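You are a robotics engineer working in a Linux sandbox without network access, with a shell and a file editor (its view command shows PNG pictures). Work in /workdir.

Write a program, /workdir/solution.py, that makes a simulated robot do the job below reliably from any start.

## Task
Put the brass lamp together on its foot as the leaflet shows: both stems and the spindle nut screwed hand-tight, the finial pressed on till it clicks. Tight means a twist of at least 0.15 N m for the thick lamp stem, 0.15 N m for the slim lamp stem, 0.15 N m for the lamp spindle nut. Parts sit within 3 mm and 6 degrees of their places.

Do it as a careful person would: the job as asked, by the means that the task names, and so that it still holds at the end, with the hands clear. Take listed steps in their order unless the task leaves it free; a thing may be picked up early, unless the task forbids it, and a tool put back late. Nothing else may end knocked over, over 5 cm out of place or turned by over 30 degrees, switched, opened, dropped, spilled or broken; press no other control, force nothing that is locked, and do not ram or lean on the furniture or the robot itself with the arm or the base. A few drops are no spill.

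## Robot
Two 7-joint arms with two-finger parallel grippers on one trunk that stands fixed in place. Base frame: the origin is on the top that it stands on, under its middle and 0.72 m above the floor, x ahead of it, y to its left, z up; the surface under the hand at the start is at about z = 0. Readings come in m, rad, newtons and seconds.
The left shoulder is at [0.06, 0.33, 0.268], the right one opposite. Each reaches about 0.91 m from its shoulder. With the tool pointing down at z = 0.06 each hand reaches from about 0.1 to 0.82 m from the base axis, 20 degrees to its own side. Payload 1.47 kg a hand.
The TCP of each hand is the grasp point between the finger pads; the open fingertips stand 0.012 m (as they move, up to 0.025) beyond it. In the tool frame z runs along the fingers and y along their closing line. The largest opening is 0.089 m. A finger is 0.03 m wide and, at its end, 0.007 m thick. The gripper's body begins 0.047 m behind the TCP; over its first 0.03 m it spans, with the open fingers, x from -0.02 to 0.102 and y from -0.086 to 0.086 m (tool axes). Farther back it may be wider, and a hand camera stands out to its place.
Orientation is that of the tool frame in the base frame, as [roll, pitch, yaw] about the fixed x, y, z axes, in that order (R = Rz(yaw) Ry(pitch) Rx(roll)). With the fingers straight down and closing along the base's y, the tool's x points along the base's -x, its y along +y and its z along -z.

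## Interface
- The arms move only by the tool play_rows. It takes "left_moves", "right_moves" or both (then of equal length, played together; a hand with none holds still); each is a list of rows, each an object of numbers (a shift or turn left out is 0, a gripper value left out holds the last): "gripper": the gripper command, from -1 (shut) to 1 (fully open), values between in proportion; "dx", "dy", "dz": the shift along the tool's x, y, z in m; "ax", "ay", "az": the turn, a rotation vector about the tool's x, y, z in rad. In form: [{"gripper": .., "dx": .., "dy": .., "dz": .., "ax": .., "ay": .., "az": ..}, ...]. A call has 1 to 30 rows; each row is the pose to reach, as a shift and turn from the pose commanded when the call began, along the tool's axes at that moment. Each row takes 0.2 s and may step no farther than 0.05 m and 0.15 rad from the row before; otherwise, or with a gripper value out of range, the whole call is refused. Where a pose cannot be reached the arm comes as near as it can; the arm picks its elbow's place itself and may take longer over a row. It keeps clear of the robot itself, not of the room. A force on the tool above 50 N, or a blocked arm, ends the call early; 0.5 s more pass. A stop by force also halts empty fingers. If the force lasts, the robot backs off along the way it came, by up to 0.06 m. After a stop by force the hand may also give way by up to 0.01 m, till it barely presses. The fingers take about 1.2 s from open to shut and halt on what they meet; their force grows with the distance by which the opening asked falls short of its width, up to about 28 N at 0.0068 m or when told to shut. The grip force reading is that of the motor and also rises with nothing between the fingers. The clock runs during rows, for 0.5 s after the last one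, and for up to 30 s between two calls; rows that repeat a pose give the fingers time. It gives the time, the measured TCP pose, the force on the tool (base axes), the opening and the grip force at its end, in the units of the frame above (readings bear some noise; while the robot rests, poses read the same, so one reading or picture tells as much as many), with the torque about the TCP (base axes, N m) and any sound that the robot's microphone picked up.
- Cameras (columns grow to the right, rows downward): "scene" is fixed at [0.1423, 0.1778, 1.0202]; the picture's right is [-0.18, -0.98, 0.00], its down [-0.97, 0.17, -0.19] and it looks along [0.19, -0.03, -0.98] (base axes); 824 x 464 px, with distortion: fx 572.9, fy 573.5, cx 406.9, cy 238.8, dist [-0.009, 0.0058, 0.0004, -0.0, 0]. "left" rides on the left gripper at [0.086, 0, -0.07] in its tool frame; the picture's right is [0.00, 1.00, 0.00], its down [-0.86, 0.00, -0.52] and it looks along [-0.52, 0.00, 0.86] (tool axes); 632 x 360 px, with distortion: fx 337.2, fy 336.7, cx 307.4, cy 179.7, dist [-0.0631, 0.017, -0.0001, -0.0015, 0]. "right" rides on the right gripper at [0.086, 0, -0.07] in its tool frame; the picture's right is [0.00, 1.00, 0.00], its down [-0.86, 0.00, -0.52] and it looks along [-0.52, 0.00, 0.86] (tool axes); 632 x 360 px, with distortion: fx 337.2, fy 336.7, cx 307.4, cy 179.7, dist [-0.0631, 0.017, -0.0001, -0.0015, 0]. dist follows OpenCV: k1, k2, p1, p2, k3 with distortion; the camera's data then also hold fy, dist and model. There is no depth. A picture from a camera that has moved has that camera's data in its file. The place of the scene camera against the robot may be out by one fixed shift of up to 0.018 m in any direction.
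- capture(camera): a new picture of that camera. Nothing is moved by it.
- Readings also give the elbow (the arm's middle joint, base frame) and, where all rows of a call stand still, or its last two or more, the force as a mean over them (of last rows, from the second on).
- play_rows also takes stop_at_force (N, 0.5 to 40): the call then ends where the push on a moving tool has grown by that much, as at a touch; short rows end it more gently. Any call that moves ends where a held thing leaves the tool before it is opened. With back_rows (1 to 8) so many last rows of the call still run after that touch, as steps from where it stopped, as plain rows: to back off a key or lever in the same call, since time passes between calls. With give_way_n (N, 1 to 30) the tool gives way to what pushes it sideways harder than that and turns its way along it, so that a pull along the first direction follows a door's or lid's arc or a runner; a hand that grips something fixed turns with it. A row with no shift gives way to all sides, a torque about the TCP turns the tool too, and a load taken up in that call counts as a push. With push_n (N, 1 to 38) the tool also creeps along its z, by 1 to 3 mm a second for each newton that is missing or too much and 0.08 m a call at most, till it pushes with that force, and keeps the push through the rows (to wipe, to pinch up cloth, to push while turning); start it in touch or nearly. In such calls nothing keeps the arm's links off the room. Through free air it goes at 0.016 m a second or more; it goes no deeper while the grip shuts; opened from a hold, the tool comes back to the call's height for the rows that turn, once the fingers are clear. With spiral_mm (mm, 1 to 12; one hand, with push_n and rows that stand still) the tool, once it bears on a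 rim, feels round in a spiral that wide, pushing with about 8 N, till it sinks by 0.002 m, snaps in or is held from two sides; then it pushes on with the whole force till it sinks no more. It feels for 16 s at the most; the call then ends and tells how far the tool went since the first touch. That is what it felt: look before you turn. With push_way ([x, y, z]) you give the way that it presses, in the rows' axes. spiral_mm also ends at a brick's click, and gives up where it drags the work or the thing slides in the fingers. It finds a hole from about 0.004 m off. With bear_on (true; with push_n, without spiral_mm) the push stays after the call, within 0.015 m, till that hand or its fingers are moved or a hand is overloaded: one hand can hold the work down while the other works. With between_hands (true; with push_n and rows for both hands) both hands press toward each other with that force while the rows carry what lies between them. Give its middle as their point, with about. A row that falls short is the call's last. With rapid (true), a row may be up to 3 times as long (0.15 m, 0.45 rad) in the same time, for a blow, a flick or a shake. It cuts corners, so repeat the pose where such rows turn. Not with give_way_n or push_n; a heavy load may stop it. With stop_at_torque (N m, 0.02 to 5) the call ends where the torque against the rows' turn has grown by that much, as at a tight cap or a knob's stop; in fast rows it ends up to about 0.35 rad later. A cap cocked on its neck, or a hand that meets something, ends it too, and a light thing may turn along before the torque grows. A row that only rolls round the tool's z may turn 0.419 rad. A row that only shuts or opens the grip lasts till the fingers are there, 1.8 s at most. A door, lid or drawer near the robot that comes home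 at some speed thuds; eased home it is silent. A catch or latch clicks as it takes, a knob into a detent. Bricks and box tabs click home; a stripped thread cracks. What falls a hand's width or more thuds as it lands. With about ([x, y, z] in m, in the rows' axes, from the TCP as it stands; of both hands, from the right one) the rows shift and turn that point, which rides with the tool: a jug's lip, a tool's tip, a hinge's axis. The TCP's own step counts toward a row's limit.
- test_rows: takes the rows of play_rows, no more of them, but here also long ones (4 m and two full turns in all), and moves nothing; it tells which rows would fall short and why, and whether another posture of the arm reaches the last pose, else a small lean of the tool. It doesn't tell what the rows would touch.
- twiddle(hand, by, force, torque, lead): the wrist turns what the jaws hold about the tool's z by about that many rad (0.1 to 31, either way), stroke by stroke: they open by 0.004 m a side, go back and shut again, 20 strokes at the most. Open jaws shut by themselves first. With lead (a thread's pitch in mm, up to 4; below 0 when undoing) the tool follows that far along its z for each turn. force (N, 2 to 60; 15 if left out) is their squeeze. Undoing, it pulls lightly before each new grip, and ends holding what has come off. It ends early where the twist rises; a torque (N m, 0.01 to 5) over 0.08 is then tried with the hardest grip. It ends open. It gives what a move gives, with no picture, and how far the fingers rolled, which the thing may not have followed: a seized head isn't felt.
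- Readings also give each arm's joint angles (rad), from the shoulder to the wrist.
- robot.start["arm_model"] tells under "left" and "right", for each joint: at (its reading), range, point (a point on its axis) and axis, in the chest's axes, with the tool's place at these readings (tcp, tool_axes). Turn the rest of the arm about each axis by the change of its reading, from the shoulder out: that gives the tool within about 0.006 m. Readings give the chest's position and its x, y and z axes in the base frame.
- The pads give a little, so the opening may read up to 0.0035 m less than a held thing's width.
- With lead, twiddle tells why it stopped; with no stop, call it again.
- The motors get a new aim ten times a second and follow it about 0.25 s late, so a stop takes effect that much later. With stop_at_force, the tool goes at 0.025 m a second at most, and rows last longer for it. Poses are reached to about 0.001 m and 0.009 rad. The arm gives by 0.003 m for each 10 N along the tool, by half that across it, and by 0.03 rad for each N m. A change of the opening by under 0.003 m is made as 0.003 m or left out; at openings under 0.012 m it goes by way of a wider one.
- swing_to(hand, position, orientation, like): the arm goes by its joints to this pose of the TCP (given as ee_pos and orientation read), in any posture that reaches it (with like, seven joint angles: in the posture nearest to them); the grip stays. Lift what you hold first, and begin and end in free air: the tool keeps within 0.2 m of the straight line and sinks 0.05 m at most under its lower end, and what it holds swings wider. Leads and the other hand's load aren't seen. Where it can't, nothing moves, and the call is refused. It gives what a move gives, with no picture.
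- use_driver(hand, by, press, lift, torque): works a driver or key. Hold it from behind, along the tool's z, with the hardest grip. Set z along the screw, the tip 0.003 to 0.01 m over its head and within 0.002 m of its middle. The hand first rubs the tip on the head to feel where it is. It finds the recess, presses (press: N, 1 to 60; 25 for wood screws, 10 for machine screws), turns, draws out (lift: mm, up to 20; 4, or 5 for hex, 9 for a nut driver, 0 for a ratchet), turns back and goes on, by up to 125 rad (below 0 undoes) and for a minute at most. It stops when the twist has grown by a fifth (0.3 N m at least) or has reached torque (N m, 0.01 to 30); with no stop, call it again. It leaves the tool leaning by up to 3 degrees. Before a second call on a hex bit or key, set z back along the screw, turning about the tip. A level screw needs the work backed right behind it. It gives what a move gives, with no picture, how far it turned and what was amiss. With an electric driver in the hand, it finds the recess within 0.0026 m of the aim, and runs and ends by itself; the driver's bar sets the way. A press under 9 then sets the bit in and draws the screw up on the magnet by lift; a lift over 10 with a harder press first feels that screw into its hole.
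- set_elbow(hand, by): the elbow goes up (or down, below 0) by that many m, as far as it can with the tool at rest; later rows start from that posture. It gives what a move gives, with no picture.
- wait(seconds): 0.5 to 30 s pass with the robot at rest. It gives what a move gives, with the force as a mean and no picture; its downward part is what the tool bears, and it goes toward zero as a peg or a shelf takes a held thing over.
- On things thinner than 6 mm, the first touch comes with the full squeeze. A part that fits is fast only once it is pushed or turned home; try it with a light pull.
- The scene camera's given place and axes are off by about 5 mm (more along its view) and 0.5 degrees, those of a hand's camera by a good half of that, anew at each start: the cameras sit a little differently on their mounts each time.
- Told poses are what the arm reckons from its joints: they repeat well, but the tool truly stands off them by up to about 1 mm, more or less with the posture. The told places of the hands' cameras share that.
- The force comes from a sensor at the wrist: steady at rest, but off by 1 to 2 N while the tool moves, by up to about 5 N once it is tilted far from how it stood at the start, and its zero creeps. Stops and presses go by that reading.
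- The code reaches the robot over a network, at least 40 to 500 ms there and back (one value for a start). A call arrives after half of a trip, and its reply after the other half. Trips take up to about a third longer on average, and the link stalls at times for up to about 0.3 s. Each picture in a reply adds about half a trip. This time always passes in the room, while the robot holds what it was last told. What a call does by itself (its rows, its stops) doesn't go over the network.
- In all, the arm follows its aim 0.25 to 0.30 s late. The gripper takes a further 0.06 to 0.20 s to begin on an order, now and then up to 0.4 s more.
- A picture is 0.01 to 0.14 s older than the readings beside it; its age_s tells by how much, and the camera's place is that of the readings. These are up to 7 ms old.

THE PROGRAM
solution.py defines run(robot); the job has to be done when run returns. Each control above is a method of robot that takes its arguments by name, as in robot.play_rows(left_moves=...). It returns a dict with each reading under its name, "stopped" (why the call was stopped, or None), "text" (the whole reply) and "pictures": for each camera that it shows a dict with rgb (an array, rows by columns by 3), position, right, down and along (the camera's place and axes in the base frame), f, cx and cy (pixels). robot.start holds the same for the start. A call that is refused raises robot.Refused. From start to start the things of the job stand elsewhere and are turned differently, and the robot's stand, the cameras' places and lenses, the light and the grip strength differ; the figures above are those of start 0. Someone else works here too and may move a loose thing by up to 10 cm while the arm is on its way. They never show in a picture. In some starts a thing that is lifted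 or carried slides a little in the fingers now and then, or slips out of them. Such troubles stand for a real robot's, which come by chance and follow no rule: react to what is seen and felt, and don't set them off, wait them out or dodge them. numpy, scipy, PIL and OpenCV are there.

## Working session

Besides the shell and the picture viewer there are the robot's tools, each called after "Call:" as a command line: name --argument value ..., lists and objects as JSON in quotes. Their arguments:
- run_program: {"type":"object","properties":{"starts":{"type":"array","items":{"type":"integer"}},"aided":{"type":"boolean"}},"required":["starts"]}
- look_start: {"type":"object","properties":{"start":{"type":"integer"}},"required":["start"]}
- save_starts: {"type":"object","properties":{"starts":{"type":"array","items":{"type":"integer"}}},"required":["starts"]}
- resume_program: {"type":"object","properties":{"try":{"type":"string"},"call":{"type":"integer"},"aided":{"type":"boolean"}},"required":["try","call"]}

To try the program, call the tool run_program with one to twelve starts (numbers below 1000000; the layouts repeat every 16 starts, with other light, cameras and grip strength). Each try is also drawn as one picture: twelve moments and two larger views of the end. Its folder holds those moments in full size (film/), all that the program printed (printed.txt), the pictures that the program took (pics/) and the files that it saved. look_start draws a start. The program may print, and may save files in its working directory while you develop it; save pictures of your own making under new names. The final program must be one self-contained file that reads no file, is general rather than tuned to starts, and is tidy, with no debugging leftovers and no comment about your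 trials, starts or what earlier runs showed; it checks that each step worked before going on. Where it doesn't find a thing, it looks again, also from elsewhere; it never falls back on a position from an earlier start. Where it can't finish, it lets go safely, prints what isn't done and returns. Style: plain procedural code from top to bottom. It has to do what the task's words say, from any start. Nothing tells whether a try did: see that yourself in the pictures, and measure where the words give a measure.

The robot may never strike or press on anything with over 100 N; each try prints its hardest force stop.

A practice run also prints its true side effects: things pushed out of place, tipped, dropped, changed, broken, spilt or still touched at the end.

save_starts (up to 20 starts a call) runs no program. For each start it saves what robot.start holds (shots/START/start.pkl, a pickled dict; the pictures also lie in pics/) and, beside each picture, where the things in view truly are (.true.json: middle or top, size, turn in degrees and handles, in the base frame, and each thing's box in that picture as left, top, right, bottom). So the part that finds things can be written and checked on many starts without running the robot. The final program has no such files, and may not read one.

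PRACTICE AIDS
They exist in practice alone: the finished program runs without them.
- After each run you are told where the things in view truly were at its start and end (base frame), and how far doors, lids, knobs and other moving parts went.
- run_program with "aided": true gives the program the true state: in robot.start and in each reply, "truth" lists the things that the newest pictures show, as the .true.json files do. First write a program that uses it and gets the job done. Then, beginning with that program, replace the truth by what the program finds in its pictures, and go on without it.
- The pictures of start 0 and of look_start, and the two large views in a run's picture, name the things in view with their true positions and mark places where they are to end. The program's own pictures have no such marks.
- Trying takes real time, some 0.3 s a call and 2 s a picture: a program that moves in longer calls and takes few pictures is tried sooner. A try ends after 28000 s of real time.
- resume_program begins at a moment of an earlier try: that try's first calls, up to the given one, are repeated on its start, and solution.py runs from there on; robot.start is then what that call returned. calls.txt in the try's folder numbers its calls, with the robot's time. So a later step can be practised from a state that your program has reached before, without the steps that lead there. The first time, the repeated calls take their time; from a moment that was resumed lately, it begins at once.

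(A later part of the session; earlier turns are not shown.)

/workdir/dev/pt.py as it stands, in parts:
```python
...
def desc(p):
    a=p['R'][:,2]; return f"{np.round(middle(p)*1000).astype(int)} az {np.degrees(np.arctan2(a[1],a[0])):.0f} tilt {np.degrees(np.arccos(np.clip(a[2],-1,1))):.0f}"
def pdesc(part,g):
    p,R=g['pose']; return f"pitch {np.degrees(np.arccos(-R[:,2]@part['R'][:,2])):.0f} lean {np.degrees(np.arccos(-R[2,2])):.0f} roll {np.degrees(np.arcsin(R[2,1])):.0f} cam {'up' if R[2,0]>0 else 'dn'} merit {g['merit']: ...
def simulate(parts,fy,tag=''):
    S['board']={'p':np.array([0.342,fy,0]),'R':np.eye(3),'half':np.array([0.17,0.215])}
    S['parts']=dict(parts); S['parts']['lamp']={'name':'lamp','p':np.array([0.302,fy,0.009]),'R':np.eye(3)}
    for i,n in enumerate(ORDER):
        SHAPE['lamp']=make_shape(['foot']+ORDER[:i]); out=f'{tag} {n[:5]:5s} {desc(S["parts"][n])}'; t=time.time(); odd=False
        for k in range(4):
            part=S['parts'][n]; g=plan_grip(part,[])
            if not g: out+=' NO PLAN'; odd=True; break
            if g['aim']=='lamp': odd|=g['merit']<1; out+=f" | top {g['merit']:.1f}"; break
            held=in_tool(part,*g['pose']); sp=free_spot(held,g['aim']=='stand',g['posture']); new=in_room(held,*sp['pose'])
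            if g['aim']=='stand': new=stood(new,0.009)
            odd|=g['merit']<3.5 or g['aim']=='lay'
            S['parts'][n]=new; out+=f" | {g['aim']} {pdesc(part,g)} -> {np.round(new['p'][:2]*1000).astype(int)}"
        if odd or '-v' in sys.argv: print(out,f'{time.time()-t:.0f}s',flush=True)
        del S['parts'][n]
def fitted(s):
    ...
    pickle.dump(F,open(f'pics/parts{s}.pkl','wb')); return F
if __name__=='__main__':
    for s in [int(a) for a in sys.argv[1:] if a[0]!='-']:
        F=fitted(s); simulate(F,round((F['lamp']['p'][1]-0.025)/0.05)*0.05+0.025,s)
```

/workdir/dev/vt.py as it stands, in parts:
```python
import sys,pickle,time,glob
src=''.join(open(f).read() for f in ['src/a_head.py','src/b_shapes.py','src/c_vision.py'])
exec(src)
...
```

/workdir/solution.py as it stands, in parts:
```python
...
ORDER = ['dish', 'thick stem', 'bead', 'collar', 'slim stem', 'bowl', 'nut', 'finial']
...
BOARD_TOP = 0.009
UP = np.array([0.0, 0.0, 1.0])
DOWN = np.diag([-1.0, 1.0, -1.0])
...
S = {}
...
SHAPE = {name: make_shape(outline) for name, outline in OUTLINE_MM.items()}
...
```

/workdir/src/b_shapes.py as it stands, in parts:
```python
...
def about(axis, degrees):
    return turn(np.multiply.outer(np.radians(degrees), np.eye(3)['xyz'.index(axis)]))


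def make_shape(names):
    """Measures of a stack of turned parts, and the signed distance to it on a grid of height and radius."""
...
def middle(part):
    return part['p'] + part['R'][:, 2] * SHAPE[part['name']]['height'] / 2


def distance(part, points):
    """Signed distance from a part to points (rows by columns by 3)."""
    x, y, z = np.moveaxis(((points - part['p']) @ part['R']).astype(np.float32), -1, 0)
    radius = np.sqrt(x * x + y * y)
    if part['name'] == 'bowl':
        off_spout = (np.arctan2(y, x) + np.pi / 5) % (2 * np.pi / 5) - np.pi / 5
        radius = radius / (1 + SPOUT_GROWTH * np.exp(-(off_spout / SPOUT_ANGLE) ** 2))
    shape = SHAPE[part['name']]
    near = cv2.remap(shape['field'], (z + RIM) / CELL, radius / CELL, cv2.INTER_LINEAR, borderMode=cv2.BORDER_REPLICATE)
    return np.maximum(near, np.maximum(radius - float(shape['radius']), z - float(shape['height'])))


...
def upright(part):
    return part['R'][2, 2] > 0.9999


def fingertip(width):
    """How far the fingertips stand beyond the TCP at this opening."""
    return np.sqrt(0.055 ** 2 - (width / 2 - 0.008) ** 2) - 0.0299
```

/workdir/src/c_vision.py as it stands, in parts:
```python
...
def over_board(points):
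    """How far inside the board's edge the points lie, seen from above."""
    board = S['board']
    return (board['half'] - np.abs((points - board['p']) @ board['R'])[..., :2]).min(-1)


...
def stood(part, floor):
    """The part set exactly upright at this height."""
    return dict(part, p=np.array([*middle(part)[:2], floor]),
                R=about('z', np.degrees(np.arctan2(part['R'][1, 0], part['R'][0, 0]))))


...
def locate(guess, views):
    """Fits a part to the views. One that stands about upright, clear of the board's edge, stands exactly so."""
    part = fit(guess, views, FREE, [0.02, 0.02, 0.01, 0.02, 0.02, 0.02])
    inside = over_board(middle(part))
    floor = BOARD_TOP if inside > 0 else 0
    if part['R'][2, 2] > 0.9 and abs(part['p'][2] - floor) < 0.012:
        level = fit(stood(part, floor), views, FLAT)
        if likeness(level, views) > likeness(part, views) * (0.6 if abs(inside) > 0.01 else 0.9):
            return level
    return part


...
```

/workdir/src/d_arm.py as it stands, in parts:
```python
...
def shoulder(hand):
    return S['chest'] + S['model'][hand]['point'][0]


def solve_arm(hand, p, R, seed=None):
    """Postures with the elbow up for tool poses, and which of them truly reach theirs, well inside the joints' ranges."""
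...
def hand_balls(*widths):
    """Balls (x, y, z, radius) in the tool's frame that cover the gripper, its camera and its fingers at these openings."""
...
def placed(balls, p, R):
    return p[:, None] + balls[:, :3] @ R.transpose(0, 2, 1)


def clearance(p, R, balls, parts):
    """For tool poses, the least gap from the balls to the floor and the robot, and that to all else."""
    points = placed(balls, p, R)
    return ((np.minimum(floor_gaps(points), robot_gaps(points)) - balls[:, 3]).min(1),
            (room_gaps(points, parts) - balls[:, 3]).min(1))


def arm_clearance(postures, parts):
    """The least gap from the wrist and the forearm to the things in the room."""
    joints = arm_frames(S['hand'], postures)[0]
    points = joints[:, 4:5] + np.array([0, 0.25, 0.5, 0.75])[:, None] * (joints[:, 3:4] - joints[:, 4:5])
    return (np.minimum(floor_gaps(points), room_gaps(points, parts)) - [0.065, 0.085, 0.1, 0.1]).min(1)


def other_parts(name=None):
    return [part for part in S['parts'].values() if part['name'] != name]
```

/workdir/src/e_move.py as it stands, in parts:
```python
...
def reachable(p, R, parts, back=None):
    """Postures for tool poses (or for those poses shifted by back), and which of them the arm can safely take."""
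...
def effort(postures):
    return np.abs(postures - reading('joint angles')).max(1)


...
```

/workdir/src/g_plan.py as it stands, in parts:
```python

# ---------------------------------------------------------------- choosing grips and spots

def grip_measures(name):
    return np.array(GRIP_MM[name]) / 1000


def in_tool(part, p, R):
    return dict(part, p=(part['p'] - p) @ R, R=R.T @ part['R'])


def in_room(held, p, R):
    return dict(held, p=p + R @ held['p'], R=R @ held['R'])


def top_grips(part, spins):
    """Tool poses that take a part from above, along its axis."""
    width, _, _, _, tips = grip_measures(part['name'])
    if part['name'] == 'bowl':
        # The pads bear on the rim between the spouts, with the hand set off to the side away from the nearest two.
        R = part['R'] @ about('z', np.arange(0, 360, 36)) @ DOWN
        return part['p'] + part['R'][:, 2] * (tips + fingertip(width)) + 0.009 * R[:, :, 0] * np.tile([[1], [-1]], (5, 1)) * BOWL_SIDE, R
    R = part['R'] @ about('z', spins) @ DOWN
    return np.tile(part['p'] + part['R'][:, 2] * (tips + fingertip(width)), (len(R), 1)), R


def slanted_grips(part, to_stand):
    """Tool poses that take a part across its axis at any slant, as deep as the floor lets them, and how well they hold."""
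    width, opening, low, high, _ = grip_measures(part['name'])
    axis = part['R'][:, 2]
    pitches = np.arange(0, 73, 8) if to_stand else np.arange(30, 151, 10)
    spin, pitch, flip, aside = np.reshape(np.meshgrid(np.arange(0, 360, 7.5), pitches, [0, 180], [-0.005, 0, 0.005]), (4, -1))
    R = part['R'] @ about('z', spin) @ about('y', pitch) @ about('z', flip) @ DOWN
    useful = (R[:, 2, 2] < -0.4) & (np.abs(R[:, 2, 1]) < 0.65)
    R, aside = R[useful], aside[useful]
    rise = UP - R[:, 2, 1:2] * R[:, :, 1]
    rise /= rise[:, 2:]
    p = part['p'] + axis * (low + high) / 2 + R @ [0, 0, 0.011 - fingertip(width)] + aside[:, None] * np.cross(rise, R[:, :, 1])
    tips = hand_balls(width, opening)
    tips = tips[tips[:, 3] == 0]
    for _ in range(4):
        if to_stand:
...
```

```bash
cd /workdir; time python3 dev/pt.py 1 5 7 8 10 12 14 -v
```

```text
1 dish  [426 320  16] az 0 tilt 0 | top 1.8 0s
1 thick [210 278  25] az 46 tilt 91 | stand pitch 64 lean 27 roll -3 cam dn merit 4.9 -> [442 325] | top 1.8 0s
1 bead  [173 340  19] az 0 tilt 0 | stand pitch 32 lean 32 roll 0 cam dn merit 4.9 -> [417 250] | top 1.7 1s
1 colla [306 335  14] az 0 tilt 0 | top 1.8 0s
1 slim  [153 110  13] az -98 tilt 93 NO PLAN 0s
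1 bowl  [478  87  18] az 0 tilt 0 | top 1.7 0s
1 nut   [236  40  22] az -118 tilt 85 | stand pitch 72 lean 13 roll 0 cam dn merit 5.0 -> [392  75] | top 1.7 0s
1 finia [521 186  14] az -111 tilt 98 | lay pitch 100 lean 2 roll -0 cam dn merit 3.9 -> [438  58] | stand pitch 72 lean 18 roll 0 cam dn merit 4.8 -> [442  25] | top 1.7 2s
5 dish  [451 362  16] az 0 tilt 0 | top 1.8 0s
5 thick [446   6  22] az 113 tilt 80 NO PLAN 0s
5 bead  [191 405  19] az 0 tilt 0 | stand pitch 32 lean 32 roll 0 cam dn merit 4.8 -> [442 350] | top 1.8 1s
5 colla [329 357  14] az 0 tilt 0 | top 1.8 0s
5 slim  [137 237  13] az -47 tilt 92 | stand pitch 64 lean 28 roll -3 cam dn merit 5.0 -> [417 375] | top 1.8 0s
5 bowl  [504 133  18] az 0 tilt 0 | top 1.7 0s
5 nut   [174 179  21] az 136 tilt 90 | lay pitch 100 lean 10 roll -0 cam dn merit 4.1 -> [387 100] | stand pitch 72 lean 18 roll 0 cam dn merit 4.8 -> [392  75] | top 1.7 2s
5 finia [417 257  22] az 127 tilt 90 | stand pitch 72 lean 18 roll 0 cam dn merit 4.8 -> [417  75] | top 1.7 0s
7 dish  [373 458  16] az 0 tilt 0 | top 1.8 0s
7 thick [325 171  25] az 126 tilt 92 | stand pitch 72 lean 20 roll -5 cam dn merit 4.9 -> [467 475] | top 1.8 0s
7 bead  [164 420  16] az -178 tilt 43 NO PLAN 0s
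7 colla [258 487  14] az 0 tilt 0 | top 1.7 0s
7 slim  [139 150  13] az 126 tilt 93 | lay pitch 110 lean 17 roll -2 cam dn merit 4.0 -> [339 193] | stand pitch 72 lean 18 roll -0 cam dn merit 4.9 -> [442 475] | top 1.8 1s
7 bowl  [477 169  18] az 0 tilt 0 | top 1.7 0s
7 nut   [211 146  22] az -11 tilt 91 | stand pitch 72 lean 19 roll -3 cam dn merit 4.8 -> [442 200] | top 1.7 0s
7 finia [413 351  23] az -121 tilt 91 | lay pitch 90 lean 3 roll 3 cam up merit 4.0 -> [438 208] | stand pitch 72 lean 18 roll 0 cam dn merit 4.8 -> [467 150] | top 1.7 2s
8 dish  [482 352  16] az 0 tilt 0 NO PLAN 0s
8 thick [348 127  25] az 19 tilt 91 | stand pitch 32 lean 59 roll 9 cam up merit 3.9 -> [342  75] | stand pitch 16 lean 16 roll 0 cam up merit 5.0 -> [217  50] | top 1.7 3s
8 bead  [174 363  19] az 156 tilt 173 NO PLAN 0s
8 colla [289 375  14] az 0 tilt 0 | top 1.8 0s
8 slim  [247 127  22] az -33 tilt 91 | stand pitch 72 lean 19 roll -3 cam dn merit 5.0 -> [392  75] | top 1.7 0s
8 bowl  [480 146  18] az 0 tilt 0 | top 1.7 0s
8 nut   [155 185  14] az -149 tilt 113 NO PLAN 0s
8 finia [555 269  10] az 98 tilt 112 | lay pitch 100 lean 21 roll 17 cam dn merit -1.8 -> [413 103] | stand pitch 72 lean 18 roll 0 cam dn merit 4.9 -> [442  75] | top 1.7 2s
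10 dish  [417 313  16] az 0 tilt 0 | top 1.8 0s
10 thick [202 269  25] az 85 tilt 90 | stand pitch 72 lean 25 roll -18 cam dn merit 4.3 -> [442 150] | top 1.7 0s
10 bead  [233 353  19] az 0 tilt 0 | stand pitch 24 lean 24 roll 0 cam up merit 4.9 -> [442 250] | top 1.7 2s
10 colla [298 274  14] az 0 tilt 0 | top 1.7 0s
10 slim  [133 -79  13] az -39 tilt 85 | stand pitch 72 lean 14 roll -2 cam dn merit 5.0 -> [442 125] | top 1.7 0s
10 bowl  [464   9  18] az 0 tilt 0 | top 1.7 0s
10 nut   [190 129  22] az 32 tilt 90 | lay pitch 90 lean 3 roll 3 cam dn merit 3.9 -> [398  43] | stand pitch 72 lean 18 roll 0 cam dn merit 5.0 -> [442 100] | top 1.7 2s
10 finia [511 337  23] az 4 tilt 91 | lay pitch 90 lean 3 roll -3 cam dn merit 4.0 -> [396 292] | stand pitch 72 lean 18 roll -0 cam dn merit 4.9 -> [442  25] | top 1.7 2s
12 dish  [401 372  16] az 0 tilt 0 | top 1.8 0s
12 thick [210 397  25] az -21 tilt 91 | stand pitch 64 lean 27 roll 0 cam dn merit 4.9 -> [417 375] | top 1.8 0s
12 bead  [206 280  19] az 0 tilt 0 | stand pitch 24 lean 24 roll 0 cam dn merit 3.8 -> [442 275] | top 1.7 1s
12 colla [288 389  14] az 0 tilt 0 | top 1.6 0s
12 slim  [129 214  13] az -110 tilt 94 | stand pitch 72 lean 26 roll 13 cam dn merit 3.9 -> [417 375] | top 1.8 0s
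12 bowl  [462  89  18] az 0 tilt 0 | top 1.7 0s
12 nut   [180  54  22] az -50 tilt 85 | stand pitch 72 lean 14 roll -4 cam dn merit 4.9 -> [367  75] | top 1.7 0s
12 finia [526 218  14] az -118 tilt 94 | lay pitch 100 lean 8 roll -6 cam dn merit 3.6 -> [438 108] | stand pitch 72 lean 18 roll 0 cam dn merit 4.8 -> [442  75] | top 1.7 2s
14 dish  [468 365  16] az 0 tilt 0 | top 1.8 0s
14 thick [296  33  25] az -83 tilt 89 | stand pitch 64 lean 25 roll -1 cam dn merit 5.0 -> [417 175] | top 1.7 1s
14 bead  [214 338  19] az 0 tilt 0 | stand pitch 24 lean 24 roll 0 cam dn merit 4.9 -> [417 300] | top 1.8 1s
14 colla [321 341  14] az 0 tilt 0 | top 1.8 0s
14 slim  [161 124  16] az -178 tilt 103 | lay pitch 110 lean 8 roll -3 cam dn merit 4.0 -> [390 360] | stand pitch 72 lean 18 roll 0 cam dn merit 5.0 -> [417 350] | top 1.8 1s
14 bowl  [384  42  18] az 0 tilt 0 | top 1.7 0s
14 nut   [145 245  13] az -129 tilt 81 NO PLAN 0s
14 finia [508 262  23] az -123 tilt 94 | stand pitch 72 lean 22 roll 2 cam dn merit 4.8 -> [392  50] | top 1.7 0s
real	1m57.040s
user	2m17.636s
sys	0m0.376s
```

View /workdir/start0/pics/000_scene.png

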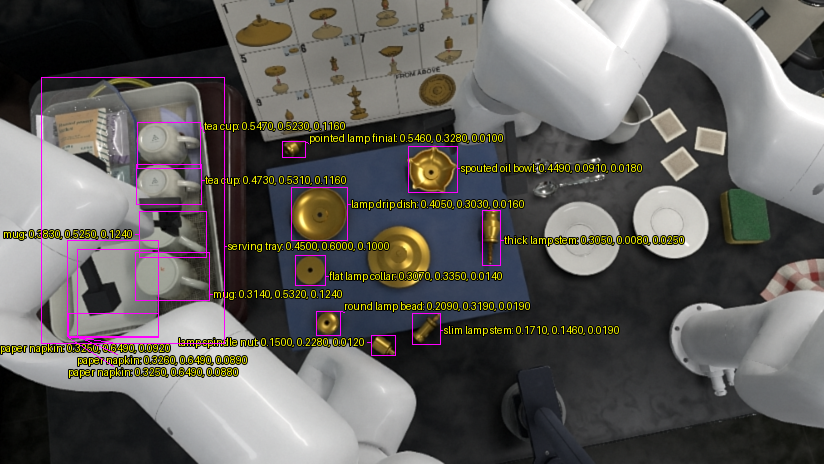

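```bash
cd /workdir; cat > dev/pd.py <<'E'
import sys
sys.argv=sys.argv[:1]+sys.argv[1:]
exec(open('dev/pt.py').read().split("if __name__")[0])
def diag(s,n):
    F=fitted(s); fy=round((F['lamp']['p'][1]-0.025)/0.05)*0.05+0.025
    S['board']={'p':np.array([0.342,fy,0]),'R':np.eye(3),'half':np.array([0.17,0.215])}
    S['parts']={k:v for k,v in F.items() if k in ORDER[ORDER.index(n):]}; S['parts']['lamp']={'name':'lamp','p':np.array([0.302,fy,0.009]),'R':np.eye(3)}
    SHAPE['lamp']=make_shape(['foot']+ORDER[:ORDER.index(n)])
    part=F[n]; print(s,n,desc(part),'fy',fy)
    for aim in ('top','stand','lay'):
        if aim=='top':
            if not upright(part): continue
            p,R=top_grips(part,np.arange(0,360,10)); hold=np.ones(len(p))
        else: p,R,hold=slanted_grips(part,aim=='stand')
        width, opening = grip_measures(n)[:2]; others=other_parts(n); balls=hand_balls(width,opening); back=-0.06*R[:,:,2]
        hard, soft = np.min([clearance(p + way, R, balls, others) for way in (0, back / 3, back, 0.04 * UP)], 0)
        body = balls[balls[:, 3] > 0.02]
        over_part = (distance(part, placed(body, p, R)) - body[:, 3]).min(1)
        post,ok=solve_arm('left',p,R); ac=arm_clearance(post,others); post2,ok2=reachable(p,R,others,back)
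        C=dict(hold=hold>0.001,hard=hard>0.001,soft=soft>-0.003,over=over_part>0,ik=ok,arm=ac>0,back=ok2)
        print(' ',aim,len(p),{k:int(v.sum()) for k,v in C.items()},'all',np.all(list(C.values()),0).sum())
        for k in C:
            m=np.all([v for j,v in C.items() if j!=k and not (k in('ik','arm') and j=='back')],0)
            if m.any(): print('     w/o',k,m.sum(),'best hold %.1f hard %.1f soft %.1f arm %.1f'%(hold[m].max()*1e3,hard[m].max()*1e3,soft[m].max()*1e3,ac[m].max()*1e3))
for a in sys.argv[1:]:
    s,n=a.split(':'); diag(int(s),[k for k in ORDER if k.startswith(n)][0])
E
python3 dev/pd.py 0:nut 1:slim 5:thick 7:bead 8:dish 8:nut 14:nut 8:thick
```

```text
0 nut [150 229  12] az -134 tilt 91 fy 0.17500000000000002
  stand 390 {'hold': 72, 'hard': 30, 'soft': 387, 'over': 390, 'ik': 207, 'arm': 390, 'back': 207} all 0
     w/o hold 21 best hold 0.0 hard 1.8 soft 41.8 arm 46.7
     w/o hard 25 best hold 2.3 hard -56.5 soft 78.2 arm 130.2
  lay 834 {'hold': 110, 'hard': 176, 'soft': 614, 'over': 834, 'ik': 388, 'arm': 810, 'back': 366} all 0
     w/o hold 71 best hold 0.0 hard 2.2 soft 47.5 arm 58.2
     w/o hard 14 best hold 2.8 hard -54.2 soft 78.4 arm 131.9
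1 slim stem [153 110  13] az -98 tilt 93 fy 0.17500000000000002
  stand 384 {'hold': 34, 'hard': 149, 'soft': 368, 'over': 384, 'ik': 303, 'arm': 384, 'back': 303} all 0
     w/o hold 124 best hold 0.0 hard 1.8 soft 38.3 arm 114.5
     w/o hard 17 best hold 3.5 hard -12.9 soft 46.9 arm 132.8
  lay 834 {'hold': 94, 'hard': 320, 'soft': 755, 'over': 834, 'ik': 524, 'arm': 834, 'back': 490} all 0
     w/o hold 232 best hold 1.0 hard 2.6 soft 50.4 arm 109.0
     w/o hard 27 best hold 5.2 hard -1.0 soft 62.4 arm 132.8
     w/o ik 6 best hold 2.5 hard 1.8 soft 57.4 arm 80.8
5 thick stem [446   6  22] az 113 tilt 80 fy 0.225
  stand 510 {'hold': 276, 'hard': 421, 'soft': 20, 'over': 510, 'ik': 438, 'arm': 498, 'back': 426} all 0
     w/o hold 17 best hold 0.0 hard 1.8 soft 3.2 arm 127.8
     w/o soft 164 best hold 6.0 hard 3.6 soft -6.6 arm 114.1
  lay 774 {'hold': 462, 'hard': 680, 'soft': 15, 'over': 774, 'ik': 556, 'arm': 622, 'back': 475} all 0
     w/o hold 12 best hold 0.0 hard 1.8 soft 2.8 arm 125.9
     w/o soft 251 best hold 6.0 hard 3.5 soft -7.7 arm 113.0
7 bead [164 420  16] az -178 tilt 43 fy 0.32500000000000007
  stand 1596 {'hold': 686, 'hard': 121, 'soft': 1462, 'over': 1596, 'ik': 259, 'arm': 1590, 'back': 249} all 36
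     w/o hold 53 best hold 4.8 hard 5.9 soft 33.6 arm 85.6
     w/o hard 66 best hold 4.8 hard 5.9 soft 65.5 arm 90.8
     w/o soft 39 best hold 4.8 hard 5.9 soft 33.6 arm 85.6
     w/o over 36 best hold 4.8 hard 5.9 soft 33.6 arm 85.6
     w/o ik 45 best hold 4.8 hard 6.0 soft 45.6 arm 103.0
     w/o arm 36 best hold 4.8 hard 5.9 soft 33.6 arm 85.6
     w/o back 36 best hold 4.8 hard 5.9 soft 33.6 arm 85.6
  lay 858 {'hold': 282, 'hard': 191, 'soft': 575, 'over': 858, 'ik': 366, 'arm': 816, 'back': 324} all 21
     w/o hold 56 best hold 6.0 hard 5.9 soft 41.7 arm 90.6
     w/o hard 39 best hold 6.0 hard 3.0 soft 50.4 arm 81.6
     w/o soft 39 best hold 6.0 hard 3.1 soft 30.7 arm 81.6
     w/o over 21 best hold 6.0 hard 3.0 soft 30.7 arm 81.6
     w/o ik 39 best hold 6.0 hard 3.0 soft 37.7 arm 100.1
     w/o arm 21 best hold 6.0 hard 3.0 soft 30.7 arm 81.6
     w/o back 21 best hold 6.0 hard 3.0 soft 30.7 arm 81.6
8 dish [482 352  16] az 0 tilt 0 fy 0.225
  top 36 {'hold': 36, 'hard': 36, 'soft': 36, 'over': 36, 'ik': 32, 'arm': 0, 'back': 0} all 0
     w/o arm 32 best hold 1000.0 hard 3.0 soft 9.8 arm -40.0
  stand 2592 {'hold': 576, 'hard': 2118, 'soft': 1623, 'over': 2592, 'ik': 2169, 'arm': 316, 'back': 245} all 6
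     w/o hold 51 best hold 1.5 hard 2.2 soft 39.9 arm 61.9
     w/o hard 6 best hold 1.5 hard 2.2 soft 38.6 arm 48.6
     w/o soft 22 best hold 1.5 hard 2.2 soft 38.6 arm 56.7
     w/o over 6 best hold 1.5 hard 2.2 soft 38.6 arm 48.6
     w/o ik 13 best hold 1.5 hard 2.2 soft 38.6 arm 48.6
     w/o arm 394 best hold 2.3 hard 2.2 soft 38.9 arm 48.6
     w/o back 6 best hold 1.5 hard 2.2 soft 38.6 arm 48.6
  lay 1152 {'hold': 288, 'hard': 835, 'soft': 495, 'over': 1152, 'ik': 926, 'arm': 248, 'back': 190} all 6
     w/o hold 35 best hold 1.3 hard 1.8 soft 39.8 arm 55.5
     w/o hard 6 best hold 1.3 hard 1.8 soft 32.8 arm 52.6
     w/o soft 23 best hold 1.3 hard 1.8 soft 32.8 arm 61.5
     w/o over 6 best hold 1.3 hard 1.8 soft 32.8 arm 52.6
     w/o ik 13 best hold 1.3 hard 1.8 soft 32.8 arm 52.6
     w/o arm 104 best hold 1.3 hard 1.8 soft 34.4 arm 52.6
     w/o back 6 best hold 1.3 hard 1.8 soft 32.8 arm 52.6
8 nut [155 185  14] az -149 tilt 113 fy 0.225
  stand 222 {'hold': 44, 'hard': 0, 'soft': 222, 'over': 222, 'ik': 147, 'arm': 222, 'back': 141} all 0
     w/o hard 23 best hold 3.6 hard -32.2 soft 82.1 arm 142.8
  lay 750 {'hold': 278, 'hard': 216, 'soft': 573, 'over': 750, 'ik': 357, 'arm': 750, 'back': 353} all 0
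     w/o hold 70 best hold 0.4 hard 2.3 soft 73.2 arm 81.2
     w/o hard 48 best hold 5.1 hard -16.9 soft 79.4 arm 141.3
     w/o soft 12 best hold 3.4 hard 2.8 soft -30.4 arm 30.7
     w/o ik 15 best hold 2.8 hard 1.9 soft 74.4 arm 68.6
14 nut [145 245  13] az -129 tilt 81 fy 0.225
  stand 498 {'hold': 168, 'hard': 54, 'soft': 492, 'over': 498, 'ik': 240, 'arm': 498, 'back': 234} all 0
     w/o hold 48 best hold 0.0 hard 1.8 soft 58.0 arm 64.8
     w/o hard 53 best hold 3.2 hard -50.6 soft 78.5 arm 128.2
  lay 780 {'hold': 182, 'hard': 149, 'soft': 570, 'over': 780, 'ik': 329, 'arm': 766, 'back': 312} all 0
     w/o hold 45 best hold 0.0 hard 2.4 soft 61.0 arm 64.1
     w/o hard 23 best hold 3.9 hard -15.2 soft 74.4 arm 112.0
8 thick stem [348 127  25] az 19 tilt 91 fy 0.225
  stand 390 {'hold': 204, 'hard': 327, 'soft': 179, 'over': 390, 'ik': 320, 'arm': 150, 'back': 144} all 22
     w/o hold 96 best hold 4.9 hard 1.8 soft 30.4 arm 72.6
     w/o hard 22 best hold 4.9 hard 1.8 soft 29.7 arm 38.6
     w/o soft 24 best hold 4.9 hard 1.8 soft 29.7 arm 38.6
     w/o over 22 best hold 4.9 hard 1.8 soft 29.7 arm 38.6
     w/o ik 27 best hold 5.9 hard 1.8 soft 29.7 arm 38.6
     w/o arm 91 best hold 6.0 hard 1.8 soft 29.7 arm 38.6
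     w/o back 22 best hold 4.9 hard 1.8 soft 29.7 arm 38.6
  lay 846 {'hold': 468, 'hard': 579, 'soft': 519, 'over': 846, 'ik': 722, 'arm': 495, 'back': 421} all 102
     w/o hold 250 best hold 6.0 hard 1.8 soft 37.3 arm 109.8
     w/o hard 164 best hold 6.0 hard 1.8 soft 30.6 arm 89.9
     w/o soft 105 best hold 6.0 hard 1.8 soft 30.6 arm 43.9
     w/o over 102 best hold 6.0 hard 1.8 soft 30.6 arm 43.9
     w/o ik 112 best hold 6.0 hard 1.8 soft 30.6 arm 43.9
     w/o arm 215 best hold 6.0 hard 4.5 soft 30.6 arm 43.9
     w/o back 102 best hold 6.0 hard 1.8 soft 30.6 arm 43.9
```

```bash
cd /workdir; python3 - <<'E'
s=open('src/b_shapes.py').read()
s=s.replace("""    return np.maximum(near, np.maximum(radius - float(shape['radius']), z - float(shape['height'])))
""","""    half = float(shape['height']) / 2
    return np.maximum(near, np.maximum(radius - float(shape['radius']), np.abs(z - half) - half))
""")
open('src/b_shapes.py','w').write(s)

s=open('src/c_vision.py').read()
s=s.replace("""    inside = over_board(middle(part))
    floor =""","""    if part['name'] in ('bead', 'collar') and part['R'][2, 2] < 0:
        part = dict(part, p=2 * middle(part) - part['p'], R=part['R'] @ DOWN)
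    inside = over_board(middle(part))
    floor =""")
open('src/c_vision.py','w').write(s)

open('src/g_plan.py','w').write('''

# ---------------------------------------------------------------- choosing grips and spots

def grip_measures(name, lengthwise=False):
    length = SHAPE[name]['height']
    return np.array([length, length + 0.016, length / 2, length / 2, 0] if lengthwise else np.divide(GRIP_MM[name], 1000))


def in_tool(part, p, R):
    return dict(part, p=(part['p'] - p) @ R, R=R.T @ part['R'])


def in_room(held, p, R):
    return dict(held, p=p + R @ held['p'], R=R @ held['R'])


def top_grips(part):
    """Tool poses that take a part from above, along its axis."""
    width, _, _, _, tips = grip_measures(part['name'])
    R = part['R'] @ about('z', np.arange(0, 360, 36 if part['name'] == 'bowl' else 10)) @ DOWN
    p = np.tile(part['p'] + part['R'][:, 2] * (tips + fingertip(width)), (len(R), 1))
    if part['name'] == 'bowl':
        # The pads bear on the rim between the spouts, set off toward the side where there is more room between them.
        p += 0.009 * R[:, :, 0] * np.tile([[1], [-1]], (5, 1)) * BOWL_SIDE
    return p, R


def slanted_grips(part, aim, lengthwise):
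    """Tool poses that take a part at any slant, as deep as the floor lets them, and how far the pads cover it."""
    width, opening, low, high, _ = grip_measures(part['name'], lengthwise)
    axis = part['R'][:, 2]
    pitches = [90] if lengthwise else np.arange(0, 73, 8) if aim == 'stand' else np.arange(30, 151, 10)
    spin, pitch, flip, aside = np.reshape(np.meshgrid(np.arange(0, 360, 5), pitches, [0, 180],
                                                      np.linspace(-0.009, 0.009, 5)), (4, -1))
    R = part['R'] @ about('z', spin) @ about('y', pitch) @ about('z', flip + 90 * lengthwise) @ DOWN
    useful = (R[:, 2, 2] < -0.4) & (np.abs(R[:, 2, 1]) < 0.65)
    R, aside = R[useful], aside[useful]
    rise = UP - R[:, 2, 1:2] * R[:, :, 1]
    rise /= rise[:, 2:]
    p = part['p'] + axis * (low + high) / 2 + R @ [0, 0, 0.011 - fingertip(width)]
    p += aside[:, None] * np.cross(rise, R[:, :, 1])
    tips = hand_balls(width, opening)
    tips = tips[tips[:, 3] == 0]
    for _ in range(4):
        if aim == 'stand':
            p += axis * np.maximum(0.0022 - ((placed(tips, p, R) - part['p']) @ axis).min(1), 0)[:, None]
        points = placed(tips, p, R)
        height = points[..., 2] - BOARD_TOP * (over_board(points) > -0.003)
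        p += rise * np.maximum(0.001 - height.min(1), 0)[:, None]
    x, _, z = np.moveaxis((part['p'] + np.outer(np.linspace(low, high, 7), axis) - p[:, None]) @ R, -1, 0)
    cover = np.minimum(0.015 - np.abs(x), fingertip(width) - z) + 0.002 * (lengthwise and part['name'] != 'finial')
    return p, R, np.clip(cover, 0, 0.006).mean(1)


def rank_grips(part, lengthwise, p, R, merit, shunned):
    """Of these grips the ones that the hand has room for and the arm can reach, the best first, with their postures."""
    width, opening = grip_measures(part['name'], lengthwise)[:2]
    others = other_parts(part['name'])
    balls = hand_balls(width, opening)
    back = -0.06 * R[:, :, 2]
    hard, soft = np.min([clearance(p + way, R, balls, others) for way in (0, back / 3, back, 0.04 * UP)], 0)
    body = balls[balls[:, 3] > 0.02]
    over_part = (distance(part, placed(body, p, R)) - body[:, 3]).min(1)
    merit = merit + 150 * np.minimum(soft, 0.012) + 400 * np.minimum(soft - 0.003, 0)
    for bad in shunned:
        merit = merit - 3 * (np.einsum('nij,ij->n', R, bad) > 2.85)
    kept = np.flatnonzero((hard > 0) & (soft > -0.015) & (over_part > 0))
    if not len(kept):
        return []
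    postures, good = reachable(p[kept], R[kept], others, back[kept])
    good &= reachable(p[kept] + 0.04 * UP, R[kept], others)[1]
    merit = merit[kept] - 0.05 * effort(postures) - 0.1 * np.abs(postures[:, 4])
    return [{'pose': (p[kept[k]], R[kept[k]]), 'posture': postures[k], 'merit': merit[k], 'width': width,
             'opening': opening} for k in np.argsort(-merit) if good[k]]


def free_spot(held, aim, opening, near):
    """A tool pose that sets a held part down on the board where the next grip is easy, and the posture above it."""
    name, board = held['name'], S['board']
    others = other_parts(name)
    x, y = np.reshape(np.meshgrid(np.arange(-0.2, 0.21, 0.025), np.arange(-0.2, 0.21, 0.025)), (2, -1))
    spots = board['p'] + np.column_stack([x, y, np.full(len(x), BOARD_TOP)]) @ board['R'].T
    spread = SHAPE[name]['size' if aim == 'lay' else 'radius']
    column = spots[:, None] + np.outer([0.01, 0.05, 0.17], UP)
    room = np.min([distance(part, column).min(1) for part in others] + [over_board(spots) + 0.01], 0) - spread
    outward = np.linalg.norm((spots - shoulder(S['hand']))[:, :2], axis=1)
    usable = np.flatnonzero((room > 0.025) & (outward > 0.28) & (outward < 0.6))
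    if not len(usable):
        return None
    spot, yaw = np.reshape(np.meshgrid(usable, np.arange(0, 360, 20)), (2, -1))
    if aim == 'lay':
        # The part's axis lies level, with the fingers as steep as that lets them.
        axis = held['R'][:, 2]
        above = axis * axis[2] - UP
        above /= np.linalg.norm(above)
        R = about('z', yaw) @ np.array([axis, np.cross(above, axis), above])
        base = spots[spot] + SHAPE[name]['radius'] * UP - R @ axis * SHAPE[name]['height'] / 2
    else:
        R, base = about('z', yaw) @ held['R'].T, spots[spot]
    p = base - R @ held['p']
    back = -0.05 * R[:, :, 2]
    hard, soft = np.min([clearance(p + way, R, hand_balls(opening), others) for way in (0, back, 0.04 * UP)], 0)
    good = (hard > -0.001) & (soft > 0.008)
    if aim == 'lay':
        after, centre = about('z', yaw) @ about('y', -18) @ about('z', 180) @ DOWN, spots[spot] + 0.025 * UP
        good &= clearance(centre, after, hand_balls(grip_measures(name)[1]), others)[1] > 0.012
        good &= reachable(centre, after, others, -0.06 * after[:, :, 2])[1]
    kept = np.flatnonzero(good)
    if not len(kept):
        return None
    postures, good = reachable(p[kept], R[kept], others, np.tile(0.04 * UP, (len(kept), 1)))
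    good &= solve_arm(S['hand'], (p + back)[kept], R[kept], postures)[1]
    merit = (40 * np.minimum(soft[kept], 0.04) + 25 * np.minimum(room[spot[kept]], 0.06)
             + 20 * np.minimum(arm_clearance(postures, others), 0.06) - 0.3 * np.abs(postures - near).max(1))
    k = np.argmax(np.where(good, merit, -np.inf))
    return {'pose': (p[kept[k]], R[kept[k]]), 'posture': postures[k]} if good[k] else None


def plan_grip(part, shunned):
    """The grip to take a part with, and its aim: to go on the lamp, to stand the part up, or only to lay it elsewhere."""
    name = part['name']
    plans = []
    if upright(part) or name in ('dish', 'bowl'):
        plans = [dict(grip, aim='lamp' if upright(part) else 'stand')
                 for grip in rank_grips(part, False, *top_grips(part), 4, shunned)[:1]]
    lying = abs(part['R'][2, 2]) < 0.7
    for aim, lengthwise, drawback in (('stand', False, 0), ('lay', False, 1), ('lay', True, 1.5)):
        if name in ('dish', 'bowl') or any(plan['merit'] > 3.5 for plan in plans) or aim == 'lay' and not lying:
            break
        if grip_measures(name, lengthwise)[1] > WIDEST:
            continue
        p, R, cover = slanted_grips(part, aim, lengthwise)
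        firm = cover > 0.001
        merit = 700 * np.minimum(cover, 0.004) + 100 * cover - 1.5 * np.abs(R[:, 2, 1]) - 0.5 * (R[:, 2, 2] + 1) - drawback
        tried = []
        for grip in rank_grips(part, lengthwise, p[firm], R[firm], merit[firm], shunned) if firm.any() else []:
            held = in_tool(part, *grip['pose'])
            if all(held['R'][:, 2] @ axis < 0.999 for axis in tried):
                tried.append(held['R'][:, 2])
                if free_spot(held, aim, grip['opening'], grip['posture']):
                    plans.append(dict(grip, aim=aim))
                    break
    return max(plans, key=lambda plan: plan['merit'], default=None)
''')
s=open('dev/pt.py').read()
s=s.replace("free_spot(held,g['aim']=='stand',g['posture'])","free_spot(held,g['aim'],g['opening'],g['posture'])").replace("g['merit']<1;","g['merit']<5;")
s=s.replace("    F=fitted(s); simulate","    F=fitted(s)\n        if F['bead']['R'][2,2]<0: F['bead']=stood(F['bead'],0.009)\n        simulate") if False else s
s=s.replace("F=fitted(s); simulate(","F=fitted(s); F['bead']=stood(F['bead'],0.009) if F['bead']['R'][2,2]<0 else F['bead']; simulate(")
s=s.replace("merit {g['merit']:.1f}\"","merit {g['merit']:.1f} w {g['width']*1e3:.0f}\"")
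open('dev/pt.py','w').write(s)
E
export OMP_NUM_THREADS=1; (python3 dev/pt.py 0 1 5 7 > /tmp/a.txt &  python3 dev/pt.py 8 10 12 14 > /tmp/b.txt; wait); cat /tmp/a.txt /tmp/b.txt
```

```text
0 nut   [150 229  12] az -134 tilt 91 | lay pitch 130 lean 40 roll -9 cam dn merit 1.2 w 24 -> [432 287] | stand pitch 72 lean 18 roll -0 cam dn merit 4.8 w 24 -> [442 325] | top 5.8 3s
0 finia [546 328  10] az -57 tilt 110 | lay pitch 80 lean 31 roll 7 cam up merit 2.5 w 25 -> [421  72] | lay pitch 90 lean 0 roll -0 cam up merit 4.1 w 25 -> [446  72] | lay pitch 90 lean 0 roll 0 cam up merit 4.1 w 25 -> [446  72] | lay pitch 90 lean 0 roll 0 cam up merit 4.1 w 25 -> [446  72] 8s
1 slim  [153 110  13] az -98 tilt 93 | lay pitch 90 lean 3 roll -3 cam dn merit 3.5 w 57 -> [395 293] | stand pitch 72 lean 18 roll 0 cam dn merit 5.0 w 25 -> [367  25] | top 5.7 2s
1 finia [521 186  14] az -111 tilt 98 | lay pitch 100 lean 2 roll -0 cam dn merit 4.0 w 25 -> [438  58] | stand pitch 72 lean 18 roll 0 cam dn merit 4.9 w 25 -> [442  25] | top 5.7 2s
5 thick [446   6  22] az 113 tilt 80 | stand pitch 72 lean 8 roll 1 cam dn merit -1.6 w 32 -> [442 375] | top 5.8 1s
5 nut   [174 179  21] az 136 tilt 90 | lay pitch 100 lean 10 roll -0 cam dn merit 4.1 w 24 -> [387 100] | stand pitch 72 lean 18 roll 0 cam dn merit 4.8 w 24 -> [392  75] | top 5.7 2s
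7 bead  [164 420  16] az -178 tilt 43 NO PLAN 1s
7 slim  [139 150  13] az 126 tilt 93 | lay pitch 110 lean 17 roll 1 cam dn merit 4.0 w 25 -> [339 193] | stand pitch 72 lean 18 roll -0 cam dn merit 4.9 w 25 -> [417 475] | top 5.8 2s
8 nut   [155 185  14] az -149 tilt 113 | lay pitch 100 lean 16 roll -10 cam up merit 2.5 w 24 -> [432 113] | stand pitch 72 lean 18 roll 0 cam dn merit 4.9 w 24 -> [417  75] | top 5.7 3s
8 finia [555 269  10] az 98 tilt 112 | lay pitch 100 lean 25 roll 22 cam dn merit -1.4 w 25 -> [413  78] | stand pitch 72 lean 18 roll 0 cam dn merit 5.0 w 25 -> [442  75] | top 5.7 2s
10 nut   [190 129  22] az 32 tilt 90 | lay pitch 90 lean 1 roll 1 cam dn merit 4.0 w 24 -> [398  43] | stand pitch 72 lean 18 roll 0 cam dn merit 5.0 w 24 -> [417 125] | top 5.7 2s
10 finia [511 337  23] az 4 tilt 91 | lay pitch 90 lean 2 roll 2 cam dn merit 4.0 w 25 -> [396 292] | stand pitch 72 lean 18 roll 0 cam dn merit 5.0 w 25 -> [417  25] | top 5.7 2s
12 finia [526 218  14] az -118 tilt 94 | lay pitch 100 lean 6 roll -1 cam dn merit 3.9 w 25 -> [438 108] | stand pitch 72 lean 18 roll 0 cam dn merit 4.8 w 25 -> [392  50] | top 5.7 2s
14 slim  [161 124  16] az -178 tilt 103 | lay pitch 130 lean 27 roll -0 cam dn merit 4.0 w 25 -> [422 297] | lay pitch 90 lean nan roll -0 cam up merit 4.2 w 25 -> [439 307] | stand pitch 72 lean 18 roll -0 cam dn merit 5.1 w 25 -> [417 350] | top 5.8 4s
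14 nut   [145 245  13] az -129 tilt 81 NO PLAN 0s/workdir/dev/pt.py:10: RuntimeWarning: invalid value encountered in arccos
  p,R=g['pose']; return f"pitch {np.degrees(np.arccos(-R[:,2]@part['R'][:,2])):.0f} lean {np.degrees(np.arccos(-R[2,2])):.0f} roll {np.degrees(np.arcsin(R[2,1])):.0f} cam {'up' if R[2,0]>0 else 'dn'} merit {g['merit']:.1f} w {g['width']*1e3:.0f}"
```

```bash
cd /workdir; sed -i "s/about('y', -18) @ about('z', 180)/about('y', 18) @ about('z', 180)/" src/g_plan.py; python3 - <<'E'
s=open('dev/pd.py').read()
s=s.replace("for aim in ('top','stand','lay'):","for aim,lw in (('top',0),('stand',0),('lay',0),('lay',1)):")
s=s.replace("top_grips(part,np.arange(0,360,10))","top_grips(part)").replace("slanted_grips(part,aim=='stand')","slanted_grips(part,aim,lw)").replace("grip_measures(n)","grip_measures(n,lw)").replace("hard>0.001","hard>0").replace("soft>-0.003","soft>-0.015")
s=s.replace("        for k in C:","""        al=np.all(list(C.values()),0)
        for k in np.flatnonzero(al)[:6]: print('      ok',pdesc(part,dict(pose=(p[k],R[k]),merit=hold[k]*1e3,width=width)),np.round(in_tool(part,p[k],R[k])['p']*1e3), free_spot(in_tool(part,p[k],R[k]),aim,opening,post[k]) is not None)
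        for k in C:""")
open('dev/pd.py','w').write(s)
E
python3 dev/pd.py 7:bead 14:nut 0:nut
```

```text
7 bead [164 420  16] az -178 tilt 43 fy 0.32500000000000007
  stand 4080 {'hold': 1668, 'hard': 331, 'soft': 3809, 'over': 4080, 'ik': 695, 'arm': 4040, 'back': 647} all 85
      ok pitch 48 lean 26 roll 24 cam dn merit 2.6 w 38 [16.  0. 28.] False
      ok pitch 48 lean 26 roll 24 cam dn merit 1.2 w 38 [13.  0. 30.] False
      ok pitch 48 lean 30 roll 27 cam dn merit 1.7 w 38 [19.  0. 29.] False
      ok pitch 48 lean 30 roll 27 cam dn merit 1.2 w 38 [16. -0. 30.] False
      ok pitch 56 lean 24 roll 18 cam dn merit 1.4 w 38 [22. -0. 22.] False
      ok pitch 56 lean 24 roll 18 cam dn merit 3.5 w 38 [20. -0. 23.] False
     w/o hold 171 best hold 4.8 hard 6.3 soft 41.9 arm 88.3
     w/o hard 161 best hold 4.9 hard 5.5 soft 65.6 arm 94.8
     w/o soft 92 best hold 4.8 hard 5.5 soft 33.5 arm 85.3
     w/o over 85 best hold 4.8 hard 5.5 soft 33.5 arm 85.3
     w/o ik 106 best hold 4.8 hard 5.8 soft 44.1 arm 98.1
     w/o arm 85 best hold 4.8 hard 5.5 soft 33.5 arm 85.3
     w/o back 85 best hold 4.8 hard 5.5 soft 33.5 arm 85.3
  lay 2190 {'hold': 758, 'hard': 508, 'soft': 1640, 'over': 2190, 'ik': 966, 'arm': 2092, 'back': 858} all 71
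      ok pitch 50 lean 27 roll 24 cam dn merit 3.0 w 38 [20.  0. 27.] True
      ok pitch 50 lean 27 roll 24 cam dn merit 2.2 w 38 [15. -0. 28.] True
      ok pitch 50 lean 27 roll 24 cam dn merit 1.3 w 38 [10.  0. 29.] True
      ok pitch 50 lean 30 roll 27 cam dn merit 1.8 w 38 [21.  0. 29.] True
      ok pitch 60 lean 21 roll 11 cam dn merit 6.0 w 38 [15.  0. 21.] True
      ok pitch 60 lean 24 roll 14 cam dn merit 3.9 w 38 [19. -0. 21.] True
     w/o hold 204 best hold 6.0 hard 7.9 soft 41.2 arm 89.8
     w/o hard 145 best hold 6.0 hard 2.8 soft 52.4 arm 82.4
     w/o soft 95 best hold 6.0 hard 2.8 soft 31.6 arm 82.4
     w/o over 71 best hold 6.0 hard 2.8 soft 31.6 arm 82.4
     w/o ik 126 best hold 6.0 hard 2.8 soft 38.2 arm 101.4
     w/o arm 71 best hold 6.0 hard 2.8 soft 31.6 arm 82.4
     w/o back 71 best hold 6.0 hard 2.8 soft 31.6 arm 82.4Traceback (most recent call last):
  File "/workdir/dev/pd.py", line 28, in <module>
    s,n=a.split(':'); diag(int(s),[k for k in ORDER if k.startswith(n)][0])
                      ~~~~^^^^^^^^^^^^^^^^^^^^^^^^^^^^^^^^^^^^^^^^^^^^^^^^^
  File "/workdir/dev/pd.py", line 16, in diag
    hard, soft = np.min([clearance(p + way, R, balls, others) for way in (0, back / 3, back, 0.04 * UP)], 0)
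                         ~~~~~~~~~^^^^^^^^^^^^^^^^^^^^^^^^^^^
  File "<string>", line 475, in clearance
  File "<string>", line 464, in room_gaps
  File "<string>", line 101, in distance
cv2.error: OpenCV(4.12.0) /io/opencv/modules/imgproc/src/imgwarp.cpp:1703: error: (-215:Assertion failed) !_map1.empty() in function 'remap'
```

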